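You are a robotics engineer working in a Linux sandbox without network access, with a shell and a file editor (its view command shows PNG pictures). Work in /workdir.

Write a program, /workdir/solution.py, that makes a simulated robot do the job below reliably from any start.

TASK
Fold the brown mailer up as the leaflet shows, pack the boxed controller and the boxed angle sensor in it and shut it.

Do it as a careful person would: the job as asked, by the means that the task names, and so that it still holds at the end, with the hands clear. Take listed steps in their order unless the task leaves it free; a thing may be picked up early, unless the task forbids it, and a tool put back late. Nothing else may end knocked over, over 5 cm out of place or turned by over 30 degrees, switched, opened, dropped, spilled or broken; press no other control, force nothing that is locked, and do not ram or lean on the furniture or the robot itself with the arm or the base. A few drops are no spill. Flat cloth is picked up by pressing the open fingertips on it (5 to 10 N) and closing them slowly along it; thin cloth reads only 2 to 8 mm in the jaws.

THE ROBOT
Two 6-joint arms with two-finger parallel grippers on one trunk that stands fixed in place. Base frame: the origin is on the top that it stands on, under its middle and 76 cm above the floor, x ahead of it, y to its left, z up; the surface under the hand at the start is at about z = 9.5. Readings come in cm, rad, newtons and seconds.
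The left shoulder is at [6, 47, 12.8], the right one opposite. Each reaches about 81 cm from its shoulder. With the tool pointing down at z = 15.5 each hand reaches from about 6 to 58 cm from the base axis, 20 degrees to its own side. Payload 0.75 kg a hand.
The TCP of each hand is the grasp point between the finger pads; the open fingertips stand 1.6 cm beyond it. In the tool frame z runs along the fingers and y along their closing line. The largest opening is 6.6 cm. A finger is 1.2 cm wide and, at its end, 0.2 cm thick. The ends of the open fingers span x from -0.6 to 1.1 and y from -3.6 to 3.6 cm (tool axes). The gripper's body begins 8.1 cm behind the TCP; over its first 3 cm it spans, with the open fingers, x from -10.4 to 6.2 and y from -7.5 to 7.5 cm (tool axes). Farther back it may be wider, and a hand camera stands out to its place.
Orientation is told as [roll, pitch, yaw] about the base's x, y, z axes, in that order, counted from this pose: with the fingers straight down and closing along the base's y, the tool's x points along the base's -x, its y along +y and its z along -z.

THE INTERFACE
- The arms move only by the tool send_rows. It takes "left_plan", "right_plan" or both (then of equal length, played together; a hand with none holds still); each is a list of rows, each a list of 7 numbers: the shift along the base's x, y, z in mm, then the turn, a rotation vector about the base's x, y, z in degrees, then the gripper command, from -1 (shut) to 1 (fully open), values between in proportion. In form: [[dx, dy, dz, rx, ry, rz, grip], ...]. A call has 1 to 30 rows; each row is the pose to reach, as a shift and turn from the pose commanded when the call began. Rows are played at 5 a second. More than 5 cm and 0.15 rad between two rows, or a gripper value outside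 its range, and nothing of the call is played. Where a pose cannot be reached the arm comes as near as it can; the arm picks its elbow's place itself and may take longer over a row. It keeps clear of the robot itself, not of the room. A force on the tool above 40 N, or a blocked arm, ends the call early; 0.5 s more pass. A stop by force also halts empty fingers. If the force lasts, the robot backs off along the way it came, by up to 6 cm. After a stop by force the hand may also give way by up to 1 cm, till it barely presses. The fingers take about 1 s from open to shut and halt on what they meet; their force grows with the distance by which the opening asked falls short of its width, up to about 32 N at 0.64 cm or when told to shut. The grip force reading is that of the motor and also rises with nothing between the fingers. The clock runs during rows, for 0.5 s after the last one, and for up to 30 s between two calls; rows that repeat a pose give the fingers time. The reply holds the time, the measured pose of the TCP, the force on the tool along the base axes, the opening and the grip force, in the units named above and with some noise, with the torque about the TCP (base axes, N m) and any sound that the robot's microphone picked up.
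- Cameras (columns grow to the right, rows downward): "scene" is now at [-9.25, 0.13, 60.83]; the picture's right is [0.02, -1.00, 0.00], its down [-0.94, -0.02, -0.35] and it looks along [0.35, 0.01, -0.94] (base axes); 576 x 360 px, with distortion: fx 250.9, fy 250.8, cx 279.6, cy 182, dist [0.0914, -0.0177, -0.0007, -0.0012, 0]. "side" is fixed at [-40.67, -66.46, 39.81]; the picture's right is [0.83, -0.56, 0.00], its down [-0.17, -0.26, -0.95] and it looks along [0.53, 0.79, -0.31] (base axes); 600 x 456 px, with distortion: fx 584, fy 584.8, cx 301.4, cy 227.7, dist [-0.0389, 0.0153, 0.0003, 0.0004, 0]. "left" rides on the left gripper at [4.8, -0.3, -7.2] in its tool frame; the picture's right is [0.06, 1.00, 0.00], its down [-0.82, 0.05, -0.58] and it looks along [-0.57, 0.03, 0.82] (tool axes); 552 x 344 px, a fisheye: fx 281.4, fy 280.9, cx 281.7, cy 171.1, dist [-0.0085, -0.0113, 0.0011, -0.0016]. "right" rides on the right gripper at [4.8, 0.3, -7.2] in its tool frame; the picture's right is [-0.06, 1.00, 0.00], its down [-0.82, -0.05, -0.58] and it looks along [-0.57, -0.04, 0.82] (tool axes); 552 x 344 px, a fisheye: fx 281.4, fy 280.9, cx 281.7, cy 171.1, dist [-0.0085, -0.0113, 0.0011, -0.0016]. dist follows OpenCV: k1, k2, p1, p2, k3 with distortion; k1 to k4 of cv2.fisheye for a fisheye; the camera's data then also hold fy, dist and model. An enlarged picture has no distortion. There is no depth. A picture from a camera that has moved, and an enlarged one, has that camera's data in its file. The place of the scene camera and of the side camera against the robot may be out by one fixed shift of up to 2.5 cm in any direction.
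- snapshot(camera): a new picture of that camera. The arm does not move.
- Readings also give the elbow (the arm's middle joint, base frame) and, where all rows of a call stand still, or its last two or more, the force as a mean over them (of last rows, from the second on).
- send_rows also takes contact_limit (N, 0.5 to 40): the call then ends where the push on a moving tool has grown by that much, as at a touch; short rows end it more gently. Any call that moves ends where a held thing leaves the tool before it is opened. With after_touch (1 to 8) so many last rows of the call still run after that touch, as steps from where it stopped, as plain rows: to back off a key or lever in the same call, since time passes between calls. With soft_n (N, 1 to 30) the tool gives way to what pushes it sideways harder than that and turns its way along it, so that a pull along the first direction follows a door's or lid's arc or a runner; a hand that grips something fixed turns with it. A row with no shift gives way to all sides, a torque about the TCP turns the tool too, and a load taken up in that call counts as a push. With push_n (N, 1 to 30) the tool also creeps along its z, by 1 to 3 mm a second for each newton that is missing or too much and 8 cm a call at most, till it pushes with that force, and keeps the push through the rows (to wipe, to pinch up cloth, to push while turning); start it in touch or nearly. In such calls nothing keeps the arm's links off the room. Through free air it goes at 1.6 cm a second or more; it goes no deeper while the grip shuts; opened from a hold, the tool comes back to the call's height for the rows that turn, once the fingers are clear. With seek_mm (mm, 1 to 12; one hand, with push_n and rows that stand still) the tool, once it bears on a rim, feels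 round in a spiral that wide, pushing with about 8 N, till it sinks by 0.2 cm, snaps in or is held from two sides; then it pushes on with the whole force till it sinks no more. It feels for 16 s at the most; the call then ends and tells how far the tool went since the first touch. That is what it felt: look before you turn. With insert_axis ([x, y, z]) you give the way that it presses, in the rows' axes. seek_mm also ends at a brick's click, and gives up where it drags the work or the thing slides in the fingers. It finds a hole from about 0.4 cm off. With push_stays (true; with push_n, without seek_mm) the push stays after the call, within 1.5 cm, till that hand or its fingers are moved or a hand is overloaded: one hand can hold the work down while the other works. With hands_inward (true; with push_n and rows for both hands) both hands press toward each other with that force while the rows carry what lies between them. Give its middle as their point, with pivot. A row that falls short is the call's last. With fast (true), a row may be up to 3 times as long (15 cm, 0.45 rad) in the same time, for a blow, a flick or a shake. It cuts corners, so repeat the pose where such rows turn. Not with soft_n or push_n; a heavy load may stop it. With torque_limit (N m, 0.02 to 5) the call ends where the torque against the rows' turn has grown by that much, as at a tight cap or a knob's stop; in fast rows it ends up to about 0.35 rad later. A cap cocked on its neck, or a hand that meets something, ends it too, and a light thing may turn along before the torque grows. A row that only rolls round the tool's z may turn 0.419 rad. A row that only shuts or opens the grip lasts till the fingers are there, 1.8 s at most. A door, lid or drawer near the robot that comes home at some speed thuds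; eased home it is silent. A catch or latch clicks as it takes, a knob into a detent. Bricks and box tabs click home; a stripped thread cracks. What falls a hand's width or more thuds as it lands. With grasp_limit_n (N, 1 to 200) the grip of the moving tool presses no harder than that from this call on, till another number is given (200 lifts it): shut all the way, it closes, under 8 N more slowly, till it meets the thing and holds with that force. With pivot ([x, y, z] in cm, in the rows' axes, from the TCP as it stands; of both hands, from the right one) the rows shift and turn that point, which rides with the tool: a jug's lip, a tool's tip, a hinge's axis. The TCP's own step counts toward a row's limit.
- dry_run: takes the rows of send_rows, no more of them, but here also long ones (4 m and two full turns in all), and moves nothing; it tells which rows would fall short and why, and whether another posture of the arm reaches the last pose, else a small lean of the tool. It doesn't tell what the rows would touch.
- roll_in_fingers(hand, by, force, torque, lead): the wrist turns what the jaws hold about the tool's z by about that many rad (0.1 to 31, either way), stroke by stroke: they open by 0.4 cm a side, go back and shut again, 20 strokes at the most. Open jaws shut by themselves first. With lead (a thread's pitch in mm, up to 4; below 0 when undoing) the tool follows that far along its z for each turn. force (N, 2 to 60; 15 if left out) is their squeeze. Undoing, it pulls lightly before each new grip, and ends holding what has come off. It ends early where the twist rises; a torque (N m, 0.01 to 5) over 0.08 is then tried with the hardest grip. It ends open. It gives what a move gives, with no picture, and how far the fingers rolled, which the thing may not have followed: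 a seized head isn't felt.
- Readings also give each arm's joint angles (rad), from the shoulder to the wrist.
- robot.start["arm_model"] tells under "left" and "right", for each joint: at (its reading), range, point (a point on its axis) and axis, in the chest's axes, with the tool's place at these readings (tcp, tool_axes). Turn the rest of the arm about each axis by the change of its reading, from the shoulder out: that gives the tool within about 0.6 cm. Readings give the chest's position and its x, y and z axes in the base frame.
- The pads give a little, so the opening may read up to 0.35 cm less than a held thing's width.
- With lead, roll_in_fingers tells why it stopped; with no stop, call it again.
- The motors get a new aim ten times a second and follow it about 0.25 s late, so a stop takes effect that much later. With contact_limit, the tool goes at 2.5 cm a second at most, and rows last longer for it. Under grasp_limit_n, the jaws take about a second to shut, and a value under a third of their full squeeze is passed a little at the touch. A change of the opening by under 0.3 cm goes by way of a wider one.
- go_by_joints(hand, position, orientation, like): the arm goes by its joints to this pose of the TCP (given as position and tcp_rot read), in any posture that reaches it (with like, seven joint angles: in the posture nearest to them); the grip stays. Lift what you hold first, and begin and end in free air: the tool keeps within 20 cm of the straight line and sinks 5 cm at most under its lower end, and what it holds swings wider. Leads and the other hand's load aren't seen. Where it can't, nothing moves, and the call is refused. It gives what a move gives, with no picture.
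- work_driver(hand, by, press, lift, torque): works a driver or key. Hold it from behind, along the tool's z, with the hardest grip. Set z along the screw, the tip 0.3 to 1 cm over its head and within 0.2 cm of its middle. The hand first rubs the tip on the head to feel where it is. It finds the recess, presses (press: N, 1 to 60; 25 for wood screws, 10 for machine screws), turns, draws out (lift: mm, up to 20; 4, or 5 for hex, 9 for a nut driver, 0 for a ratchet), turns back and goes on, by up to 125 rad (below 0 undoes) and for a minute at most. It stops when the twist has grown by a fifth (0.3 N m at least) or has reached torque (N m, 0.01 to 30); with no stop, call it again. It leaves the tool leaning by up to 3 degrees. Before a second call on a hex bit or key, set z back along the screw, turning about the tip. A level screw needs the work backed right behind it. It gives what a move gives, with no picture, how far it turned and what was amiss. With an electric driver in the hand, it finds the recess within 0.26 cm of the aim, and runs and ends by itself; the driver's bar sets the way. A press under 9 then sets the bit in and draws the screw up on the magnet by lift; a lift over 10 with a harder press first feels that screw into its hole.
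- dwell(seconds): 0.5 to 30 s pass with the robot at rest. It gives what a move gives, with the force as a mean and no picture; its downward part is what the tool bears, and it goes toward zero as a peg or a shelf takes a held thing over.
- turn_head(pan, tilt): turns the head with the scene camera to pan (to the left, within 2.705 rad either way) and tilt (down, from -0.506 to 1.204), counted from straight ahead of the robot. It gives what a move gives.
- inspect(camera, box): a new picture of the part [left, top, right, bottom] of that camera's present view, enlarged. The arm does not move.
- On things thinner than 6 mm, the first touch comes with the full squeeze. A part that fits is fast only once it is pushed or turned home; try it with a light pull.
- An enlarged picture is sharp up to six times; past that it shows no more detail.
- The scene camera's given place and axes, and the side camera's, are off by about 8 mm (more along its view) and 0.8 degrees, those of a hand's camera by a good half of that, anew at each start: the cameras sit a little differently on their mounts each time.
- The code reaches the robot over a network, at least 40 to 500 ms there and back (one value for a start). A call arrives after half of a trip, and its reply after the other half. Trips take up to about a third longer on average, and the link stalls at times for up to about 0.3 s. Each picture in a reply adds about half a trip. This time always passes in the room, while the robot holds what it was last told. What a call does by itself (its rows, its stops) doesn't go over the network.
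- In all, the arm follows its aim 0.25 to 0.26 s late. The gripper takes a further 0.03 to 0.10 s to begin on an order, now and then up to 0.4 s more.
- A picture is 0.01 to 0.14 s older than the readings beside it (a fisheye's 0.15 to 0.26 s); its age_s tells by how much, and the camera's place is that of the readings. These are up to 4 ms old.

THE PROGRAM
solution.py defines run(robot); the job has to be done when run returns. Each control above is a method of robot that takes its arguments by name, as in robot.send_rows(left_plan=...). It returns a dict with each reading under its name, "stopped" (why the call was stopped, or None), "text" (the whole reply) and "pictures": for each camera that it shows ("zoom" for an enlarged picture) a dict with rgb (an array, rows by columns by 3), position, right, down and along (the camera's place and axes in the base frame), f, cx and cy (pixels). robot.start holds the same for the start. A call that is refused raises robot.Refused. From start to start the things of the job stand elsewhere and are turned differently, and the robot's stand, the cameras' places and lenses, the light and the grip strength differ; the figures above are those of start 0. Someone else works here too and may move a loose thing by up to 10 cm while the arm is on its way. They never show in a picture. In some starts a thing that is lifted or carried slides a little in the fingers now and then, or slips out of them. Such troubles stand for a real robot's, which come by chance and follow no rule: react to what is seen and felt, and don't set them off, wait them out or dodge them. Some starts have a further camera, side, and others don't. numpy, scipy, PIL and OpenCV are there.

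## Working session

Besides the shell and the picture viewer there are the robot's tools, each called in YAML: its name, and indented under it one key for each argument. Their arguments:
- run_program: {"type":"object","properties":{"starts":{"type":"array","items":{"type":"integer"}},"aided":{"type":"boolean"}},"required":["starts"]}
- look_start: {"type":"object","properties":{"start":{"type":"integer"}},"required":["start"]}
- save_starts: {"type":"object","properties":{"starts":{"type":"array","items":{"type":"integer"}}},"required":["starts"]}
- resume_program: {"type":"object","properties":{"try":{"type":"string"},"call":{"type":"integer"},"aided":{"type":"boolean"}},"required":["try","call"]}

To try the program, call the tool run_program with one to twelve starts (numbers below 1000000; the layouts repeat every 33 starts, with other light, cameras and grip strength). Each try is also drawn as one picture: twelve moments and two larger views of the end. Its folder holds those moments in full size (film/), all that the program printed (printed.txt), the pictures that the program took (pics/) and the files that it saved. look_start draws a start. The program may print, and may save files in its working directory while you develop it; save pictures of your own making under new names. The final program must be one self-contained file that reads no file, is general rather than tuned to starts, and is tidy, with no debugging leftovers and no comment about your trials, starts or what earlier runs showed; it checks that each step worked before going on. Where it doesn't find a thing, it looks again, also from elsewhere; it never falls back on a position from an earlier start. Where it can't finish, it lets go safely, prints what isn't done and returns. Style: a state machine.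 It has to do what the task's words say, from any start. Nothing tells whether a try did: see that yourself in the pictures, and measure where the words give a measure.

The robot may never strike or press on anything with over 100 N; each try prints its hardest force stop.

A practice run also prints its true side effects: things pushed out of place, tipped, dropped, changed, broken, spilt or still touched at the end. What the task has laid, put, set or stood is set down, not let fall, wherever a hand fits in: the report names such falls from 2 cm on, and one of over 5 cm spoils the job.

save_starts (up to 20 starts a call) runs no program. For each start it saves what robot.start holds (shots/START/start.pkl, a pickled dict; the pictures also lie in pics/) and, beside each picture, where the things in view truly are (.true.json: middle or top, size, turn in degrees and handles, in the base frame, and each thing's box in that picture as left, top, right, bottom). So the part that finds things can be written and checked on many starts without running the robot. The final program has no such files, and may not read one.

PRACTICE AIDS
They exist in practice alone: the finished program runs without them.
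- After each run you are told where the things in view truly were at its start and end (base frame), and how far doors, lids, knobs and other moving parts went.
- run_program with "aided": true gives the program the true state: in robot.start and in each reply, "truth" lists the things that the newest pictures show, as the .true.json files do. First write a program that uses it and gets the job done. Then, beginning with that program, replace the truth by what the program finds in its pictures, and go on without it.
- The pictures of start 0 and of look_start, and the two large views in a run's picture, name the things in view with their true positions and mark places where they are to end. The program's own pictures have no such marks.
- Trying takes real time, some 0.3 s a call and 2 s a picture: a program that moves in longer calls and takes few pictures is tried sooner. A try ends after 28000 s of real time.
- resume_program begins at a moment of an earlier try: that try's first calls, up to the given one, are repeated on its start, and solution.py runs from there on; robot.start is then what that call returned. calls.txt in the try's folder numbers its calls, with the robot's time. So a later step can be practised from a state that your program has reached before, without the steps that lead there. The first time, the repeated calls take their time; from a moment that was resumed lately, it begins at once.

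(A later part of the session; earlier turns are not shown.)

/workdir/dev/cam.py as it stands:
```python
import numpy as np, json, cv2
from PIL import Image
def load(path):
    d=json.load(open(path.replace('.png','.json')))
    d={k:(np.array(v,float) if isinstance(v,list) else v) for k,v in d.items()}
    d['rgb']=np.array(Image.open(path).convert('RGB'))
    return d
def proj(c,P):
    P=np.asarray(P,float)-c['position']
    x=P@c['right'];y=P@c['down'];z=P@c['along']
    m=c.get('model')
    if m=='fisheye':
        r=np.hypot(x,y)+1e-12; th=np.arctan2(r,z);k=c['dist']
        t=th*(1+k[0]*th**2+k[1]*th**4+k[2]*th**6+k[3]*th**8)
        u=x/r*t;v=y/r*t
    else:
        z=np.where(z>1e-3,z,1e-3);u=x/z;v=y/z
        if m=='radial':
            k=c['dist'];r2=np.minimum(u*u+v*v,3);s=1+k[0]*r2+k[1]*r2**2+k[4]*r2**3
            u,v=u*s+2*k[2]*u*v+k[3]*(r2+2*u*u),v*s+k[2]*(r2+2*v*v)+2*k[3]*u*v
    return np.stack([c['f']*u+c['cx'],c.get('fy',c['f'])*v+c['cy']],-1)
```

```bash
cd /workdir; cat dev/sim.py; cat dev/fake.py; cat dev/fr.py
```

```text
"""local replica: python3 dev/sim.py START [START...] runs solution.py, writes /tmp/sim/*.png"""
import sys,pickle,os,json,glob,time,itertools,copy
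import numpy as np,mujoco,cv2
from scipy.spatial import ConvexHull
from scipy.spatial.transform import Rotation as Rot
sys.path.insert(0,'/workdir/dev')
from geo import *
exec(open('/workdir/dev/lib0.py').read().split('class Bot')[0]); exec(open('/workdir/dev/kin.py').read())
from cam import proj
EDGES=dict(enumerate([-7.8,-8.6,-8.8,-7.8,-7.4,-12.8,-7,-7.6,-6.8,-8.6,-12.2,-9.2,-12.2,-12.4,-8.2,-14.2,-8.2,-9,-10.6,-12.2,-9.2,-8.6,-8.6,-6.8,-7.2,-7.2,-8.6,-12.2,-8.6,-7.8,-8.6,-8.4,-7.2])); MY=1.2; LAY={11:(26,7),20:(26,7),24:(26,7),32:(26,7),15:(22,3),5:(23,-2),10:(23,-2),12:(23,-2),13:(23,-2),19:(23,-2),27:(23,-2)}
def S(a): return ' '.join('%.6g'%x for x in np.ravel(a))
def box(x,y,z): return np.array(list(itertools.product(x,y,z)),float)
def finger(s):
    return np.array([(c+x*w,s*y,z+.02) for z,c,w,ys in ((0,.42,.5,(0,.17)),(-2.62,.45,1.0,(0,1.3)),(-3.7,.4,1.5,(.3,1.9)),(-5.8,.3,2.4,(.48,2.5)),(-8.7,0,2.0,(.7,2.65))) for y in ys for x in(-1,1)])
HAND={'rail':np.r_[box((-2.1,2.1),(-7.5,7.5),(-8.7,-11.5)),box((-3.3,3.3),(-2,2),(-11,-11.5))],'eye':box((2,6.2),(-.8,.8),(-8.7,-10.7)),
      'motor':box((-3.6,1.6),(-1.5,1.5),(-11.5,-15)),'d405':np.array([(x,y,z) for x,z in((-3.6,-12),(-3.6,-15),(-6.7,-15.3),(-10.9,-13.2),(-10,-10.6)) for y in(-2.3,2.3)])}
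def ab(k): return ''.join(w[0] for w in k.split()).upper()+'i'*('wing' in k) if k in [p[0] for p in PANELS] else k.replace('left ','l').replace('right ','r').replace('finger','f').replace('boxed ','')
class Sim:
    class Refused(Exception): pass
    def __init__(s,n,pose=None,angles=None,seed=0,err=1):
        st=s.start=pickle.load(open('/workdir/shots/%d/start.pkl'%n,'rb')); T={}
        for f in glob.glob('/workdir/shots/%d/pics/*.true.json'%n):
            t=json.load(open(f)); T.update({x['name']:x for x in (t if isinstance(t,list) else t['things'])})
        s.L={}; s.meshes={}; s.n=n; s.frames=[]; s.hits={}
        def mesh(name,P,attr):
            s.meshes[name]=np.asarray(P,float)/100; return '<geom name="%s" type="mesh" mesh="%s" %s/>'%(name,name,attr)
        card='contype="1" conaffinity="3" density="225" friction="0.45" rgba=".75 .58 .38 1"'
        def slab(name,poly,o):
            return mesh(name,[(u-o[0],v-o[1],z) for u,v in poly for z in(-.1,.1)],card)
        def kids(par,o):
            x=''
            for nm,p,piv,ax,poly in PANELS:
                if p!=par: continue
                P=np.array(poly); L=np.ptp(P[np.abs((P-piv)@[ax[1],ax[0]])<1e-6]@ax)/100
                x+='<body name="%s" pos="%s"><joint name="%s" axis="%s" stiffness="%g" damping="%g" frictionloss="%g" armature="2e-5" range="-1.6 %g"/>%s%s</body>'%(nm,S(np.r_[np.subtract(piv,o),0]/100),nm,S([*ax,0]),MY*L/.14,0.04*L,0.1*MY*L,1.9 if 'top' in nm else 3.05,slab(nm,poly,piv),kids(nm,piv)); s.L[nm]=L
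            return x
        m=T['brown mailer']; c,yaw=(m['centre'],m['yaw']) if pose is None else (pose[:2],pose[2])
        w='<body name="floor" pos="%s" euler="0 0 %g"><freejoint/>%s%s</body>'%(S([c[0]/100,c[1]/100,.001]),np.radians(yaw),slab('floor',FLOOR,(0,0)),kids(None,(0,0)))
        for nm,col in (('boxed controller','.1 .1 .6'),('boxed angle sensor','.9 .8 .1')):
            t=T[nm]; h=np.array(t['size'])/2
            w+='<body name="%s" pos="%s" euler="0 0 %g"><freejoint/>%s</body>'%(nm,S(np.array([*t['centre'][:2],h[2]])/100),np.radians(t['yaw']),mesh(nm,box(*[(-a,a) for a in h]),'contype="1" conaffinity="3" density="600" friction="0.5" rgba="%s 1"'%col))
        cyl=lambda a,b,r:np.array([np.array(p)+r*A(np.cos(t),np.sin(t),0) for p in(a,b) for t in np.arange(10)*np.pi/5])
        lg=LAY.get(n,(27,-2)); lf=EDGES[n]+45
        fx='contype="4" conaffinity="0" rgba=".3 .3 .4 1" margin="0" gap="0.01"'
        w+=mesh('postfoot',cyl((0,0,.4),(0,0,5),4.5),fx)+mesh('postclamp',cyl((0,0,5),(0,0,11),3.8),fx)+mesh('post',cyl((0,0,10),(-11,0,58),2.2),fx)
        w+=mesh('lbase',cyl((6,47,.4),(6,47,2),10),fx)+mesh('lbase2',cyl((6,47,2),(6,47,15),6.5),fx)+mesh('shelf',box((lg[0]-2,55),(-45,lg[1]+1),(8,9.5)),fx)+mesh('shelfleg',cyl((*lg,0),(*lg,8),1.2),fx)
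        w+=mesh('leaflet',[(x,y,z) for x,z in((lf,0),(lf+12,26.5),(lf+19,0)) for y in(12,52)],fx)
        act=''
        for h in SH:
            sg=SG[h]; ar='contype="2" conaffinity="7" rgba=".25 .25 .25 1" mass="0.05"'
            rod=lambda a,b,r:np.array([np.array(p)+r*np.array(d) for p in(a,b) for d in np.r_[np.eye(3),-np.eye(3),box((-1,1),(-1,1),(-1,1))*.577]])
            J=lambda i,ax:'<joint name="%s%d" axis="%s" armature="%g" damping="%g"/>'%(h,i,S(ax),[.3,.5,.4,.05,.05,.02][i],[14,70,60,3,10,3][i])
            hand=''.join(mesh(h+' '+k,P,ar+' margin="0" gap="0.006"') for k,P in HAND.items())
            for f in(1,-1): hand+='<body gravcomp="1"><joint name="%sf%d" type="slide" axis="0 %d 0" range="0 0.033" armature="0.3" damping="40"/>%s</body>'%(h,f,f,mesh(h+' finger%d'%f,finger(f),ar+' friction="0.9" priority="1" condim="4"'))
            w+=('<body gravcomp="1" pos="%s">%s<inertial pos="0 0 0" mass=".1" diaginertia="1e-3 1e-3 1e-3"/><body gravcomp="1">%s%s<body gravcomp="1" pos=".06 0 .3" euler="0 -1.570796 0">%s%s<body gravcomp="1" pos=".3 0 0">%s%s<body gravcomp="1">%s%s<body gravcomp="1" name="%s" pos=".216 0 0" euler="0 1.570796 0">%s%s</body></body></body></body></body></body>'
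               %(S(SH[h]/100),J(0,[0,0,sg]),J(1,[0,1,0]),mesh(h+' upper',rod((0,0,12),(3,0,30),2.5),ar),J(2,[0,1,0]),mesh(h+' fore',rod((0,0,0),(20,0,0),2.5),ar),J(3,[sg,0,0]),mesh(h+' roll',rod((-9,0,0),(0,0,0),3),ar),J(4,[0,1,0]),mesh(h+' wrist',rod((0,0,0),(5,0,0),3.0),ar),h,J(5,[0,0,sg]),hand))
            act+=''.join('<position joint="%s%d" kp="%g"/>'%(h,i,k) for i,k in enumerate((140,700,600,30,100,30)))+''.join('<position joint="%sf%d" kp="5000" forcerange="-32 32"/>'%(h,f) for f in(1,-1))
        xml='<mujoco><compiler angle="radian" autolimits="true"/><option timestep="0.0025" integrator="implicitfast" cone="elliptic" impratio="10" noslip_iterations="0" tolerance="1e-6"><flag multiccd="enable"/></option><default><geom solref="0.005 1" solimp="0.98 0.995 0.001"/></default><asset>%s</asset><worldbody><geom name="table" type="box" size=".5 .8 .02" pos="EDGE 0 -.02" contype="3" conaffinity="3" friction="0.45"/>%s</worldbody><actuator>%s</actuator><equality>%s</equality></mujoco>'%(''.join('<mesh name="%s" vertex="%s"/>'%(k,S(v)) for k,v in s.meshes.items()),w,act,''.join('<weld name="w%s" body1="%s" body2="floor" active="false" solref="0.006 1" torquescale="1" solimp="0.95 0.99 0.001"/><joint joint1="%sf1" joint2="%sf-1"/>'%(h,h,h,h) for h in SH))
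        m=s.m=mujoco.MjModel.from_xml_string(xml.replace('EDGE',str(.5+EDGES.get(n,-11)/100))); d=s.d=mujoco.MjData(m)
        s.names=[p[0] for p in PANELS]; s.hq=np.array([m.joint(k).qposadr[0] for k in s.names]); s.hj=np.array([m.joint(k).id for k in s.names]); s.My=np.array([MY*s.L[k] for k in s.names])
        s.aq={h:np.array([m.joint('%s%d'%(h,i)).qposadr[0] for i in range(6)]) for h in SH}; s.ac={'left':0,'right':8}
        s.cmd={}; s.g={h:1. for h in SH}; s.qc={}; s.qp={}; s.lim={h:32 for h in SH}; s.r=dict(st); s.r['text']=''; s.rng=np.random.default_rng(seed*100+n)
        s.zero={}; s.mount={k:(s.rng.normal(0,.35*err*(2.5 if k=='scene' else 1),3),rv(np.radians(s.rng.normal(0,.4*err,3)))) for k in('left','right','scene')}; s.sound=''
        for h in SH:
            w=np.r_[0,0,0,np.radians(s.rng.normal(0,2.2*err,3))]; p,R=fk(h,ik(h,A(20,-15*SG[h],10),R0)); q=ik(h,p,R)
            Jm=np.array([(fk(h,q+1e-4*e)[0]-p)/1e-4 for e in np.eye(6)]).T; w[:3]=-np.linalg.solve(Jm[:,:3],Jm@w+s.rng.normal(0,.3*err,3)); s.zero[h]=w
            q=jq(st,h); d.qpos[s.aq[h]]=q+w; s.qc[h]=q.copy(); s.qp[h]=q.copy(); s.cmd[h]=fk(h,q)
            for f in(1,-1): d.qpos[m.joint('%sf%d'%(h,f)).qposadr[0]]=.033
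        for k,a in (angles or {}).items(): i=m.joint(k).qposadr[0]; d.qpos[i]=m.qpos_spring[i]=np.radians(a)
        s.hull={}
        for g in range(1,m.ngeom):
            k=m.geom_dataid[g]; V=m.mesh_vert[m.mesh_vertadr[k]:][:m.mesh_vertnum[k]].astype(float); H=ConvexHull(V); s.hull[g]=(V,H.simplices,H.equations)
        s.gn=[m.geom(g).name for g in range(m.ngeom)]; s.watch=np.array([[s.watched(a,b) for b in s.gn] for a in s.gn]); s.f1={h:m.joint(h+'f1').qposadr[0] for h in SH}
        s.own={h:np.array([k.startswith(h) and k not in s.names for k in s.gn]) for h in SH}
        s.Ff={h:np.zeros(3) for h in SH}; s.locked=set(); s.peak=0; s.step(0.05); st['truth']=s.truth()
    def crease(s):
        q=s.d.qpos[s.hq]; y=.14; r=s.m.qpos_spring[s.hq]; e=np.minimum(y+np.abs(r)*.923,1.22)
        r=np.where(q-r>e,np.where(r>=0,np.maximum(.52*(q-y),q-1.22),q-e),r); r=np.minimum(r,q+np.minimum(e,.6))
        b=q[s.names.index('back wall')]
        if b>2.55:
            for k in('left back ear','right back ear'): i=s.names.index(k); r[i]=min(r[i],-(b-2.55)*1.8)
        s.m.qpos_spring[s.hq]=r; s.m.jnt_stiffness[s.hj]=s.My/np.minimum(y+np.abs(r)*.923,1.22)
    def play(s,h,qc):
        p,R,e,w=fk(h,s.qp[h],True); r=np.hypot(*(0.5*(p+w)-SH[h])[:2])
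        c,w=A(0,0.5*r,4.5,-1.5,3,0)*1e-3,A(3,5+0.27*r,8.5,2.5,4,3)*1e-3
        s.qp[h]=np.clip(s.qp[h],qc+c-w,qc+c+w); return s.qp[h]
    def step(s,T,to=None):
        m,d=s.m,s.d; n=max(1,int(round(T/0.02))); fr={h:s.qc[h].copy() for h in SH}
        for i in range(n):
            for h in SH:
                if to and h in to: s.qc[h]=fr[h]+(to[h]-fr[h])*(i+1)/n
                k=s.ac[h]; d.ctrl[k:k+6]=s.play(h,s.qc[h])+s.zero[h]; now=d.qpos[s.f1[h]]
                want=0.0165*(s.g[h]+1)-(0.007 if s.g[h]<-0.99 else 0); cur=d.ctrl[k+6] if d.time>0 else want
                d.ctrl[k+6:k+8]=max(cur+np.clip(want-cur,-.0007,.0007),now-(3 if d.eq_active[m.equality('w'+h).id] else s.lim[h])/5000); s.weld(h,want,now)
            for j in range(2):
                mujoco.mj_step(m,d,4); s.crease()
            for h in SH: s.Ff[h]=0.7*s.Ff[h]+0.3*s.force1(h)
            if i%5: continue
            a=s.angles()
            for sd in('left','right'):
                t=a[sd+' outer wall']+a[sd+' wall top']+a[sd+' inner wall']
                if t>250:
                    b=d.body(sd+' inner wall'); tip=b.xpos+b.xmat.reshape(3,3)@A(.0603*SG[sd],0,0); f=d.body('floor'); l=f.xmat.reshape(3,3).T@(tip-f.xpos); e=SG[sd]*.0763-l[0]
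                    if abs(e)<.0015 and sd not in s.locked: s.locked.add(sd); s.sound='a click'
                    if sd in s.locked:
                        for k,v in((' outer wall',90),(' wall top',90),(' inner wall',90)): jt=m.joint(sd+k); jt.range[:]=np.radians([v-.7,v+.7])
                        for k in('front wall','back wall'): m.joint(k).range[0]=max(m.joint(k).range[0],np.radians(min(84.5,a[k]+1)))
            G=d.contact.geom; D=d.contact.dist
            for j in np.nonzero(s.watch[G[:,0],G[:,1]])[0]:
                k=(s.gn[G[j,0]],s.gn[G[j,1]]); E=s.hits.setdefault(k,[])
                if not E or d.time-E[-1][2]>1.5: E.append([9,d.time,0])
                E[-1][0]=min(E[-1][0],D[j]*100); E[-1][2]=d.time
    def watched(s,a,b):
        isr=lambda x:x.split()[0] in SH and x not in s.names
        if not(isr(a) or isr(b)) or (isr(a) and isr(b) and a.split()[0]==b.split()[0]): return False
        if ('finger' in a or 'finger' in b) and not(isr(a) and isr(b)) and not any(x.startswith(('post','lbase','shelf','leaf')) for x in(a,b)): return False
        return not('left upper' in(a,b) and 'lbase2' in(a,b))
    def angles(s): return dict(zip(s.names,np.degrees(s.d.qpos[s.hq]).round(1)))
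    def truth(s):
        o=[]
        for nm,b in(('brown mailer','floor'),('boxed controller',)*2,('boxed angle sensor',)*2):
            B=s.d.body(b); R=B.xmat.reshape(3,3)
            o.append(dict(name=nm,centre=(B.xpos*100).round(1).tolist(),yaw=round(float(np.degrees(np.arctan2(R[1,0],R[0,0]))),1),tilt=round(float(np.degrees(np.arccos(min(1,R[2,2])))))))
        return o+[dict(name='brown mailer '+k,now=float(v)) for k,v in s.angles().items()]
    def force(s,h): return s.Ff[h]
    def weld(s,h,want,now):
        m,d=s.m,s.d; e=m.equality('w'+h).id
        if want>now-.001+(.0005 if d.eq_active[e] else 0) : d.eq_active[e]=0; return
        if d.eq_active[e] or now>(.0042 if want<0 and s.locked else .0017): return
        N=[{s.gn[a],s.gn[b]} for (a,b),x in zip(d.contact.geom,d.contact.dist) if x<0]
        for k in s.names:
            if any({k,h+f} in N and ({k,h+g} in N or 'outer' in k and k.split()[0] in s.locked and {k.replace('outer','inner'),h+g} in N) for f,g in((' finger1',' finger-1'),(' finger-1',' finger1'))):
                a,b=d.body(h),d.body(k); Ra,Rb=a.xmat.reshape(3,3),b.xmat.reshape(3,3); p=a.xpos-.008*Ra[:,2]
                if abs(Rb[:,2]@Ra[:,1])<.997: continue
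                m.eq_obj2id[e]=b.id; m.eq_data[e,:3]=Rb.T@(p-b.xpos); m.eq_data[e,3:6]=Ra.T@(p-a.xpos); m.eq_data[e,6:10]=np.roll(Rot.from_matrix(Ra.T@Rb).as_quat(),1); d.eq_active[e]=1
    def pinch(s,h):
        if s.d.eq_active[s.m.equality('w'+h).id]: return True
        N=[(s.gn[a],s.gn[b]) for (a,b),x in zip(s.d.contact.geom,s.d.contact.dist) if x<0]
        return all(any(h+f in p and (p[0] in s.names or p[1] in s.names) for p in N) for f in(' finger1',' finger-1'))
    def force1(s,h):
        m,d=s.m,s.d; F=np.zeros(3); f=np.zeros(6)
        G=d.contact.geom; sg=s.own[h][G[:,1]]*1.-s.own[h][G[:,0]]
        for i in np.nonzero(sg)[0]: mujoco.mj_contactForce(m,d,i,f); F+=sg[i]*d.contact.frame[i].reshape(3,3).T@f[:3]
        return F
    def out(s,stop=None,text=''):
        r=s.r; r['time_s']=round(s.d.time,2); r['stopped']=stop; r['text']=text+s.sound; s.sound=''; r['truth']=s.truth()
        for h in SH:
            q=s.d.qpos[s.aq[h]]-s.zero[h]; p,R=fk(h,q); F=s.force(h); s.peak=max(s.peak,np.linalg.norm(F))
            r[h+'_position']=p.round(2).tolist(); r[h+'_tcp_rot']=Rot.from_matrix(R@R0).as_euler('xyz').tolist(); r[h+'_joint angles']=np.insert(q,2,0).tolist()
            r[h+'_ft_force']=F.round(1).tolist(); r[h+'_torque']=[0,0,0]; r[h+'_grip_width']=round(200*s.d.qpos[s.m.joint(h+'f1').qposadr[0]],2); r[h+'_grip_width']=round(r[h+'_grip_width']+0.2*(r[h+'_grip_width']<.13 and s.pinch(h)),2); r[h+'_finger_force']=round(abs(s.d.actuator_force[s.ac[h]+6]),1)
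        return dict(r)
    def go_by_joints(s,hand,position,orientation,like=None):
        p,R=np.array(position),Rot.from_euler('xyz',orientation).as_matrix()@R0; s.cmd[hand]=(p,R)
        q=ik(hand,p,R,s.qc[hand] if like is None else np.delete(like,2)); s.step(0.3+np.abs(q-s.qc[hand]).max()/1.5,{hand:q}); s.step(0.5); return s.out()
    def send_rows(s,left_plan=None,right_plan=None,grasp_limit_n=None,push_n=None,fast=False,**k):
        P={h:np.array(pl,float) for h,pl in(('left',left_plan),('right',right_plan)) if pl is not None}; c0=dict(s.cmd)
        for h,a in P.items():
            if grasp_limit_n: s.lim[h]=min(32,grasp_limit_n)
            a=np.r_[np.zeros((1,7)),a]; Rs=[rv(np.radians(x[3:6])) for x in a]
            if len(a)>31 or np.linalg.norm(np.diff(a[:,:3],axis=0),axis=1).max()>(150 if fast else 50) or max(np.linalg.norm(logR(x@y.T)) for x,y in zip(Rs,Rs[1:]))>(.45 if fast else .15): raise s.Refused('row too long')
        stop=None; creep={h:0 for h in P}
        for i in range(len(next(iter(P.values())))):
            to={}
            for h,a in P.items():
                z=s.cmd[h][1][:,2]
                if push_n: f=-s.force(h)@z; creep[h]+=0.3 if f<0.3 else np.clip(0.02*(push_n+2-f),-.15,.15)
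                s.cmd[h]=(c0[h][0]+a[i,:3]/10+creep[h]*z,rv(np.radians(a[i,3:6]))@c0[h][1]); to[h]=ik(h,*s.cmd[h],s.qc[h]); s.g[h]=a[i,6]
            s.step(max(0.2,max(np.abs(to[h]-s.qc[h]).max() for h in to)/2),to); s.snap()
            if max(np.linalg.norm(s.force(h)) for h in SH)>45:
                stop='force'
                for h in P: s.qc[h]=s.d.qpos[s.aq[h]]-s.zero[h]; s.cmd[h]=fk(h,s.qc[h])
                break
        s.step(0.5); s.snap(); return s.out(stop)
    def snap(s):
        B=s.d.body('floor'); R=B.xmat.reshape(3,3); cs=sorted({'/'.join(ab(s.gn[g]) for g in G) for G,x in zip(s.d.contact.geom,s.d.contact.dist) if x<0 and 'table' not in (s.gn[G[0]],s.gn[G[1]])})
        s.frames.append((s.d.time,s.d.geom_xpos.copy(),s.d.geom_xmat.copy(),dict(o=B.xpos*100,yaw=np.degrees(np.arctan2(R[1,0],R[0,0])),tilt=np.degrees(np.arccos(min(1,R[2,2]))),a={ab(k):v for k,v in s.angles().items()},tip={h:(s.d.body(h).xpos+s.d.body(h).xmat.reshape(3,3)@A(.004,0,0)-B.xpos)@R*100 for h in SH},F={h:s.Ff[h]@R for h in SH},c=cs)))
    def turn_head(s,**k): s.step(0.5); return s.out()
    def dwell(s,seconds): s.step(min(seconds,1)); return s.out()
    def camera(s,name):
        c={k:v for k,v in s.start['pictures'][name].items() if k!='rgb'}; H,W=s.start['pictures'][name]['rgb'].shape[:2]; sh,ro=s.mount[name]
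        if name=='scene': p,B=c['position'],np.stack([c['right'],c['down'],c['along']],1); return c,W,H,p+sh,B@ro
        mp=A(4.8,.3*SG[name],-7.2); mB=Rot.from_matrix([[-.06*SG[name],-.8167,-.574],[.9982,-.049*SG[name],-.0345*SG[name]],[0,-.575,.818]]).as_matrix(); q=s.d.qpos[s.aq[name]]
        p,R=fk(name,q-s.zero[name]); c['position']=p+R@mp; c['right'],c['down'],c['along']=(R@mB).T; p,R=fk(name,q)
        return c,W,H,p+R@(mp+sh),R@mB@ro
    def render(s,c,W,H,p,B,name):
        u,v=np.meshgrid((np.arange(W)-c['cx'])/c['f'],(np.arange(H)-c['cy'])/c.get('fy',c['f'])); k=c.get('dist')
        if c.get('model')=='fisheye':
            r=np.hypot(u,v)+1e-9; t=r.copy()
            for i in range(5): t=r/np.polyval([*k[::-1],1],np.minimum(t,1.4)**2)
            D=np.stack([u/r*np.sin(t),v/r*np.sin(t),np.cos(t)],-1)
        else:
            if k is not None: u,v=cv2.undistortPoints(np.stack([u,v],-1).reshape(-1,1,2),np.eye(3),np.array(k)).reshape(H,W,2).transpose(2,0,1)
            D=np.stack([u,v,1+0*u],-1)
        D=(D@B.T).astype(np.float32); Zb=np.where(D[...,2]<-.01,-p[2]/np.minimum(D[...,2],-.01),1e3); on=(p[0]+Zb*D[...,0]>EDGES[s.n])&(Zb<500)
        im=np.where(on[...,None],A(182,176,168),A(135,130,124)); Zb=np.where(on,Zb,1e3); cc=dict(c,position=p,right=B[:,0],down=B[:,1],along=B[:,2])
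        for g,(V,F,E) in s.hull.items():
            nm=s.gn[g]
            if nm in(name+' eye',name+' rail'): continue
            R=s.d.geom_xmat[g].reshape(3,3); o=s.d.geom_xpos[g]*100; Q=V@R.T*100+o; z=(Q-p)@B[:,2]
            if z.max()<.3: continue
            x0,y0,x1,y1=0,0,W,H
            if z.min()>.3:
                uv=proj(cc,np.r_[Q,(Q[F[:,0]]+Q[F[:,1]])/2,(Q[F[:,1]]+Q[F[:,2]])/2,(Q[F[:,0]]+Q[F[:,2]])/2]); x0,y0=np.maximum(uv.min(0).astype(int)-8,0); x1,y1=np.minimum(uv.max(0).astype(int)+9,[W,H])
            elif nm not in s.names+['floor'] and 'finger' not in nm: continue
            if x1<=x0 or y1<=y0: continue
            E=np.unique(E.round(5),axis=0); N=(E[:,:3]@R.T).astype(np.float32); dd=(N@(p-o)+E[:,3]*100).astype(np.float32); den=D[y0:y1,x0:x1]@N.T; t=-dd/np.where(den==0,1e-9,den)
            te=np.where(den<0,t,-1e9); i=te.argmax(-1); te=te.max(-1); k=(te<np.where(den>0,t,1e9).min(-1))&(te>0)&(te<Zb[y0:y1,x0:x1])
            card=nm in s.names or nm=='floor'; col=A(172,132,90) if card else 200*s.m.geom_rgba[g,:3] if 'boxed' in nm else A(190,188,180) if nm in('leaflet','shelf') else A(45,44,42)
            sh=(0.72+0.28*N[:,2]+0.08*N[:,0])*(np.where(np.abs(N@s.d.xmat[s.m.geom_bodyid[g]].reshape(3,3)[:,2])<.5,.45,1) if card else 1)
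            Zb[y0:y1,x0:x1][k]=te[k]; im[y0:y1,x0:x1][k]=sh[i[k]][:,None]*col
        return dict(c,rgb=np.clip(cv2.GaussianBlur(im,(0,0),.7)+s.rng.normal(0,1.5,im.shape),0,255).astype(np.uint8))
    def snapshot(s,camera): return dict(pictures={camera:s.render(*s.camera(camera),camera)},truth=s.truth(),text='',stopped=None)
    def inspect(s,camera,box):
        c,W,H,p,B=s.camera(camera); k=min(W/(box[2]-box[0]),H/(box[3]-box[1])); z={a:c[a] for a in('position','right','down','along')}
        z.update(f=c['f']*k,cx=(c['cx']-box[0])*k,cy=(c['cy']-box[1])*k)
        return dict(pictures=dict(zoom=s.render(z,int((box[2]-box[0])*k),int((box[3]-box[1])*k),p,B,camera)),truth=s.truth(),text='',stopped=None)
    def draw(s,fr,az=-150,el=35,at=(6,17,6),scale=7.5,size=(360,300),bare=0):
        t,X,M=fr[:3]; a,e=np.radians([az,el]); al=-A(np.cos(e)*np.cos(a),np.cos(e)*np.sin(a),np.sin(e)); ri=np.cross(al,[0,0,1]); ri/=np.linalg.norm(ri); dn=np.cross(al,ri); B=np.stack([ri,dn,al],1)
        W,H=size; im=np.full((H,W,3),225,np.uint8); Z=np.full((H,W),1e9); ID=np.zeros((H,W),int); yy,xx=np.mgrid[:H,:W]
        for g,(V,F,E) in s.hull.items():
            nm=s.m.geom(g).name
            if nm in('shelf','leaflet','lbase2','shelfleg') or nm.split()[-1] in('upper','fore')+('post','postclamp','rail','d405','motor','wrist','roll','eye')*bare: continue
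            R=M[g].reshape(3,3); P=((V@R.T+X[g])*100-at)@B*scale+[W/2,H/2,0]; N=E[:,:3]@R.T
            for f,n in zip(F,N):
                nb=n@B
                if nb[2]>-0.02: continue
                p=P[f]; x0,y0=np.maximum(p[:,:2].min(0).astype(int),0); x1,y1=np.minimum(p[:,:2].max(0).astype(int)+2,[W,H])
                if x1<=x0 or y1<=y0: continue
                mk=np.zeros((y1-y0,x1-x0),np.uint8); cv2.fillConvexPoly(mk,((p[:,:2]-[x0,y0])*16).astype(np.int32),1,8,4)
                z=np.clip(p[0,2]-(nb[0]*(xx[y0:y1,x0:x1]-p[0,0])+nb[1]*(yy[y0:y1,x0:x1]-p[0,1]))/nb[2],p[:,2].min(),p[:,2].max()); k=(mk>0)&(z<Z[y0:y1,x0:x1])
                col=s.m.geom_rgba[g,:3]*(A(1.2,1.2,2) if nm.startswith('left') and nm not in s.names else A(2,1.2,1.2) if nm.startswith('right') and nm not in s.names else 1)
                Z[y0:y1,x0:x1][k]=z[k]; ID[y0:y1,x0:x1][k]=g; im[y0:y1,x0:x1][k]=np.clip(255*col*(0.75+0.45*n@A(-.3,-.45,.84)),0,255)
        im[1:,1:][(ID[1:,1:]!=ID[:-1,1:])|(ID[1:,1:]!=ID[1:,:-1])]=40
        cv2.putText(im,'%.1f'%t,(4,16),0,0.5,(200,0,0)); return im
    def film(s,times,name='/tmp/m.png',cols=4,views=(dict(),)):
        T=np.array([f[0] for f in s.frames]); ims=[s.draw(s.frames[np.abs(T-t).argmin()],**v) for t in times for v in views]
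        while len(ims)%cols: ims.append(ims[0]*0)
        cv2.imwrite(name,np.vstack([np.hstack(ims[i:i+cols]) for i in range(0,len(ims),cols)])[...,::-1])
    def report(s):
        print('start',s.n,'t %.0f'%s.d.time,'peak %.0f'%s.peak,s.truth()[0],' '.join('%s %.0f'%(''.join(w[0] for w in k.split()).upper()+'i'*('wing' in k),v) for k,v in s.angles().items() if abs(v)>2),s.locked)
        for k,v in s.hits.items(): print('  near','/'.join(k),'; '.join('%.1f @%.0f-%.0f'%tuple(e) for e in v))
def play(n,stop=None,resume=None,state=None,X=None,pre=None,**k):
    """resume: name of a state reached in the last replica run of this start (its last occurrence, or name:index)"""
    from build import build
    D='/tmp/sim/%d'%n; os.makedirs(D,exist_ok=True); os.chdir(D); build(STOP=stop,STATE=state,OUT=D+'/s.py',X=X); G={}; exec(compile(open(D+'/s.py').read(),D+'/s.py','exec'),G); s=Sim(n,**k); s.kept=[]
    if resume:
        K=pickle.load(open('kept.pkl','rb')); nm,_,j=resume.partition(':'); i=[i for i,x in enumerate(K) if x[1]==nm][int(j or -1)]; s.kept=K[:i]; s.restore(K[i][2]); G['RESUME']=lambda r:D+'/state.pkl'
    if pre: pre(s,G)
    s.t0=s.d.time; G['run'](s); pickle.dump(s.kept,open('kept.pkl','wb')); s.report(); return s
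def _keep(s,t,name):
    m,d=s.m,s.d; s.kept.append((t,name,copy.deepcopy((d.time,d.qpos,d.qvel,d.ctrl,m.qpos_spring,m.jnt_stiffness,m.jnt_range,s.cmd,s.g,s.qc,s.qp,s.lim,s.locked,d.eq_active,m.eq_data,m.eq_obj2id))))
def _restore(s,k):
    m,d=s.m,s.d; d.time,d.qpos[:],d.qvel[:],d.ctrl[:],m.qpos_spring[:],m.jnt_stiffness[:],m.jnt_range[:],s.cmd,s.g,s.qc,s.qp,s.lim,s.locked,d.eq_active[:],m.eq_data[:],m.eq_obj2id[:]=copy.deepcopy(k); mujoco.mj_forward(m,d); s.start=dict(s.out(),pictures=s.start['pictures'])
Sim.keep=_keep; Sim.restore=_restore
if __name__=='__main__':
    kw=dict(a.split('=') for a in sys.argv[1:] if '=' in a); view={k:eval(kw.pop(k)) for k in('az','el','at','scale') if k in kw}; T=kw.pop('t',None)
    for k in('seed','err'):
        if k in kw: kw[k]=eval(kw[k])
    for n in [a for a in sys.argv[1:] if '=' not in a]:
        t=time.time(); s=play(int(n),**kw); print(''.join(l[:190]+'\n' for l in open('log.txt').read().splitlines() if l.strip(' ~^') and not l.startswith(('    ','  File')) and 'Traceback' not in l and 'resumed' not in l),end=''); s.film(np.linspace(*(eval(T) if T else (s.t0,s.d.time)),13)[1:],views=(view,)); pickle.dump((s.frames),open('frames.pkl','wb')); print('%.0f s'%(time.time()-t))
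import sys,pickle,numpy as np,os
os.chdir('/tmp')
src=open('/workdir/solution.py').read(); G={}; exec(src,G)
import json,glob
class Fake:
    class Refused(Exception): pass
    def __init__(s,n):
        s.start=pickle.load(open('/workdir/shots/%d/start.pkl'%n,'rb'))
        t=json.load(open(glob.glob('/workdir/shots/%d/pics/*scene.true.json'%n)[0]))
        s.start['truth']=t if isinstance(t,list) else t['things']
        s.r=dict(s.start); s.r['text']=''; s.P={}
        for h in ('left','right'):
            s.P[h]=(np.array(s.r[h+'_position']),G['Rot'].from_euler('xyz',s.r[h+'_tcp_rot']).as_matrix()@G['R0'])
    def set(s,h,p,R):
        s.P[h]=(p,R); q=G['ik'](h,p,R,G['jq'](s.r,h))
        s.r[h+'_position']=p.tolist(); s.r[h+'_tcp_rot']=G['eul'](R); s.r[h+'_joint angles']=np.insert(q,2,0).tolist()
        s.r[h+'_ft_force']=[0,0,max(0,(0.7-(p+1.6*R[:,2])[2]+3.3*abs(R[2,1])*(s.r[h+'_grip_width']>3))*30)]
    def out(s,dt): s.r['time_s']+=dt; return dict(s.r)
    def go_by_joints(s,hand,position,orientation,like=None):
        s.set(hand,np.array(position),G['Rot'].from_euler('xyz',orientation).as_matrix()@G['R0']); return s.out(1)
    def send_rows(s,left_plan=None,right_plan=None,**k):
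        for h,pl in (('left',left_plan),('right',right_plan)):
            if pl is None: continue
            p,R=s.P[h]; a=np.array([[0]*7]+pl); n=len(pl)
            assert np.linalg.norm(np.diff(a[:,:3],axis=0),axis=1).max()<50,'step'
            Rs=[G['rv'](np.radians(x[3:6])) for x in a]
            assert max(np.linalg.norm(G['logR'](x@y.T)) for x,y in zip(Rs,Rs[1:]))<0.15,'turn'
            s.r[h+'_grip_width']=3.3*(pl[-1][6]+1)
            for x,Rr in zip(a,Rs): s.set(h,p+x[:3]/10,Rr@R)
        return s.out(0.2*n+0.7)
    def turn_head(s,**k): return s.out(1)
    def dwell(s,seconds): return s.out(seconds)
    def snapshot(s,camera): return s.out(0.3)
    def inspect(s,camera,box): r=s.out(0.3); r['pictures']=dict(zoom=r['pictures'][camera]); return r
for n in sys.argv[1:]:
    r=Fake(int(n)); G['run'](r); print(n,'ok',r.r['time_s'])
"""fr.py N t1,t2,.. [az= el= at= scale= az2= el2= c=] : frames of the last replica run -> /tmp/m.png"""
import sys,pickle
sys.path.insert(0,'/workdir/dev')
from sim import *
n=int(sys.argv[1]); s=Sim(n); s.frames=pickle.load(open('/tmp/sim/%d/frames.pkl'%n,'rb'))
kw={k:eval(v) for k,v in (a.split('=') for a in sys.argv[3:])}; c=kw.pop('c',3); v2={k[:-1]:kw.pop(k) for k in list(kw) if k.endswith('2')}
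T=eval(sys.argv[2]) if ':' not in sys.argv[2] else np.linspace(*map(float,sys.argv[2].split(':')[:2]),int(sys.argv[2].split(':')[2]))
s.film(np.atleast_1d(T),cols=c,views=(kw,dict(kw,**v2)) if v2 else (kw,))
```

```bash
cd /workdir; ls shots/6 shots/6/*; cat shots/6/pics/*scene.true.json | head -c 5000
```

```text
shots/6/start.pkl

shots/6:
pics
start.pkl

shots/6/pics:
000_left.json
000_left.png
000_left.true.json
000_right.json
000_right.png
000_right.true.json
000_scene.json
000_scene.png
000_scene.true.json
000_side.json
000_side.png
000_side.true.json
{"time_s": 0.0, "things": [{"name": "brown mailer", "centre": [10.2, 20.3, 0.1], "size": [16.4, 9.7, 0.2], "yaw": -81.0, "tilt": 0, "foot_top_z": [0.0, 0.3], "box": [163, 179, 234, 221]}, {"name": "boxed controller", "centre": [19.2, -19.4, 1.4], "size": [7.8, 5.6, 2.0], "yaw": -35.0, "tilt": 0, "foot_top_z": [0.4, 2.4], "box": [342, 157, 379, 194]}, {"name": "brown mailer inside", "top": [10.6, 20.3, 0.3], "size": [12.2, 7.1], "yaw": -81.0}, {"name": "boxed angle sensor", "centre": [14.2, -26.6, 1.4], "size": [6.2, 4.0, 1.9], "yaw": -35.0, "tilt": 0, "foot_top_z": [0.4, 2.3], "box": [376, 180, 406, 212]}, {"name": "red crocodile clip", "centre": [40.9, -7.8, 20.3], "size": [4.4, 1.2, 1.0], "yaw": -85.0, "tilt": 0, "foot_top_z": [19.8, 20.8], "box": [317, 41, 338, 48]}, {"name": "red battery lead", "centre": [34.3, -5.0, 12.0], "corners": [[40.9, -5.2, 20.4], [39.0, 0.2, 12.0], [28.6, -9.8, 9.7], [28.8, -17.1, 10.3]], "top_z": 20.4, "box": [289, 43, 361, 124]}, {"name": "lead battery", "centre": [44.3, -8.1, 14.9], "size": [6.8, 9.1, 10.7], "yaw": -85.0, "tilt": 0, "foot_top_z": [9.5, 20.2], "box": [308, 34, 346, 86]}, {"name": "mailer leaflet", "centre": [48.7, 32.6, 13.3], "size": [42.0, 19.3, 26.5], "yaw": -86.0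, "tilt": 0, "foot_top_z": [0.0, 26.5], "box": [53, -9, 254, 104]}, {"name": "red motor switch", "centre": [28.8, -21.0, 11.8], "handles": [[28.8, -21.1, 12.1]], "moves": "turns", "axis": [1.0, 0.0, 0.0], "pivot": [28.8, -21.0, 11.6], "now": 12.0, "shut_open": [-12.0, 12.0], "box": [373, 115, 386, 123]}, {"name": "black battery lead", "centre": [40.1, -22.7, 13.5], "corners": [[48.1, -9.4, 20.3], [48.1, -9.4, 20.3], [34.4, -36.0, 10.9], [35.8, -37.9, 11.3]], "top_z": 20.4, "box": [358, 50, 452, 108]}, {"name": "black switch box", "centre": [28.8, -21.0, 10.5], "size": [7.0, 3.2, 2.0], "yaw": -90.0, "tilt": 0, "foot_top_z": [9.5, 11.5], "box": [359, 114, 394, 131]}, {"name": "grey usb plug", "centre": [47.6, -19.5, 11.7], "size": [1.1, 1.3, 3.4], "yaw": 75.0, "tilt": 90, "foot_top_z": [11.2, 12.3], "box": [358, 54, 373, 61]}, {"name": "grey usb cable", "centre": [49.0, -1.1, 4.1], "corners": [[53.5, -8.4, 1.4], [48.2, 7.3, 1.8], [42.4, 6.1, 0.2], [47.5, -17.0, 11.7]], "top_z": 11.7, "box": [262, 56, 358, 102]}, {"name": "loose-ended white wire", "centre": [40.4, -27.4, 12.0], "corners": [[40.0, -22.6, 10.9], [39.6, -22.2, 10.9], [40.3, -32.2, 11.7], [40.6, -32.5, 11.5]], "top_z": 13.6, "box": [380, 69, 424, 90]}, {"name": "blue controller board", "centre": [46.9, -24.5, 14.4], "size": [7.2, 6.1, 8.0], "yaw": 57.0, "tilt": 90, "foot_top_z": [10.8, 18.0], "box": [371, 27, 416, 73]}, {"name": "thin red wire", "centre": [42.2, -27.9, 11.8], "corners": [[44.1, -25.2, 12.1], [41.6, -25.0, 11.2], [42.1, -33.2, 12.3], [42.1, -33.2, 12.3]], "top_z": 12.7, "box": [390, 67, 428, 82]}]}
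```

```bash
cd /workdir; ls pics | head -30; ls runs/003_start6/pics | head; ls runs/051_start6 runs/051_start6/film; cat dev/lg.py; cat dev/tr.py
```

```text
000_left.json
000_left.png
000_right.json
000_right.png
000_scene.json
000_scene.png
000_side.json
000_side.png
003_scene.json
003_scene.png
runs/051_start6:
calls.txt
film
film.png
log.txt
looks
pics
printed.txt
solution.py
state.pkl

runs/051_start6/film:
00_0s.png
01_21s.png
02_46s.png
03_70s.png
04_100s.png
05_132s.png
06_165s.png
07_210s.png
08_264s.png
09_301s.png
10_376s.png
11_424s.png
"""lg.py RUN [from-state] [nolook] : compact log"""
import sys,re,glob,os
for d in sorted(glob.glob('/workdir/runs/%s*'%sys.argv[1])):
    L=open(d+'/log.txt').read().splitlines(); print('==',os.path.basename(d))
    if len(sys.argv)>2 and sys.argv[2]!='-':
        k=[i for i,l in enumerate(L) if 'STATE '+sys.argv[2].split(':')[0] in l]; L=L[k[min(len(k)-1,int((sys.argv[2]+':0').split(':')[1]))]:] if k else L[-4:]
    for l in L:
        if 'brief' in sys.argv and not re.search('STATE|TEXT|EXC|END|FAIL',l): continue
        if 'nor' in sys.argv and ' r tip' in l: continue
        l=re.sub(r' (LFE|LBE|RFE|RBE|LOW|LWT|LIW|ROW|RWT|RIW) (8[6-9]|9[0-4])(/(8[5-9]|9[0-5]))?(?= |$)','',l); l=re.sub(r' rot \[.*?\]','',l); l=re.sub(r'\s+',' ',l).replace('[ ','[').replace(' ]',']').replace(' tilt 0','')
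        print(l[:200])
"""tr.py N t0 t1 step ANGLES [hand]"""
import sys,pickle,numpy as np
np.set_printoptions(precision=1,suppress=True,floatmode='fixed')
F=pickle.load(open('/tmp/sim/%s/frames.pkl'%sys.argv[1],'rb')); h=sys.argv[6] if len(sys.argv)>6 else 'left'
for f in [f for f in F if float(sys.argv[2])<=f[0]<=float(sys.argv[3])][::int(sys.argv[4])]:
    d=f[3]; print('%.1f'%f[0],d['o'],'%.0f t%.0f'%(d['yaw'],d['tilt']),' '.join('%s %.0f'%(k,d['a'][k]) for k in sys.argv[5].split(',')),'tip',d['tip'][h],'F',d['F'][h],' '.join(c for c in d['c'] if h[0]+'f' in c or 'f1' not in c and 'f-1' not in c))
```

View /workdir/start0/pics/000_side.png

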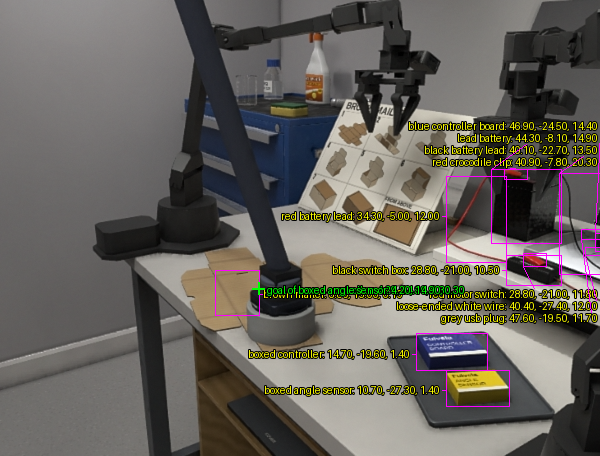

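```bash
cd /workdir; ls runs/003_start6/pics runs/004_start1/pics runs/005_start21/pics; ls /tmp/*.png | head -50
```

```text
runs/003_start6/pics:
000_left.json
000_left.png
000_right.json
000_right.png
000_scene.json
000_scene.png
000_side.json
000_side.png
003_scene.json
003_scene.png
004_zoom.json
004_zoom.png
005_zoom.json
005_zoom.png
007_zoom.json
007_zoom.png
008_zoom.json
008_zoom.png
009_zoom.json
009_zoom.png
010_zoom.json
010_zoom.png

runs/004_start1/pics:
000_left.json
000_left.png
000_right.json
000_right.png
000_scene.json
000_scene.png
000_side.json
000_side.png
002_zoom.json
002_zoom.png
003_zoom.json
003_zoom.png
004_zoom.json
004_zoom.png
005_zoom.json
005_zoom.png
006_zoom.json
006_zoom.png
007_zoom.json
007_zoom.png
008_zoom.json
008_zoom.png
009_zoom.json
009_zoom.png
012_scene.json
012_scene.png
013_zoom.json
013_zoom.png
014_zoom.json
014_zoom.png
015_zoom.json
015_zoom.png
016_zoom.json
016_zoom.png
017_zoom.json
017_zoom.png
018_zoom.json
018_zoom.png
019_zoom.json
019_zoom.png
020_zoom.json
020_zoom.png
021_zoom.json
021_zoom.png
022_zoom.json
022_zoom.png
023_zoom.json
023_zoom.png
024_zoom.json
024_zoom.png

runs/005_start21/pics:
000_left.json
000_left.png
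000_right.json
000_right.png
000_scene.json
000_scene.png
000_side.json
000_side.png
002_scene.json
002_scene.png
005_zoom.json
005_zoom.png
006_zoom.json
006_zoom.png
007_left.json
007_left.png
010_zoom.json
010_zoom.png
011_zoom.json
011_zoom.png
013_zoom.json
013_zoom.png
014_zoom.json
014_zoom.png
015_left.json
015_left.png
016_zoom.json
016_zoom.png
/tmp/m.png
```

View /workdir/runs/051_start6/film/11_424s.png

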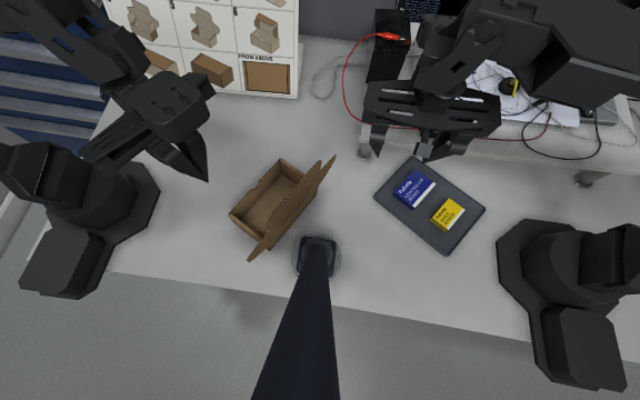

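```bash
cd /workdir; cat dev/mont.py; python3 dev/mont.py 3 400 runs/003_start6/pics/00[4-9]_zoom.png runs/003_start6/pics/010_zoom.png
```

```text
import sys,glob
from PIL import Image, ImageDraw
def mont(files,cols,out,w=None):
    ims=[Image.open(f).convert('RGB') for f in files]
    if w: ims=[m.resize((w,int(m.size[1]*w/m.size[0])),Image.LANCZOS) for m in ims]
    W=max(m.size[0] for m in ims);H=max(m.size[1] for m in ims)
    M=Image.new('RGB',(W*cols,H*((len(ims)+cols-1)//cols)))
    for i,m in enumerate(ims):
        ImageDraw.Draw(m).text((3,3),files[i].split('/')[-1],fill=(255,0,0))
        M.paste(m,((i%cols)*W,(i//cols)*H))
    M.save(out)
if __name__=='__main__':
    mont(sys.argv[3:],int(sys.argv[1]),'/tmp/m.png',int(sys.argv[2]) or None)
```

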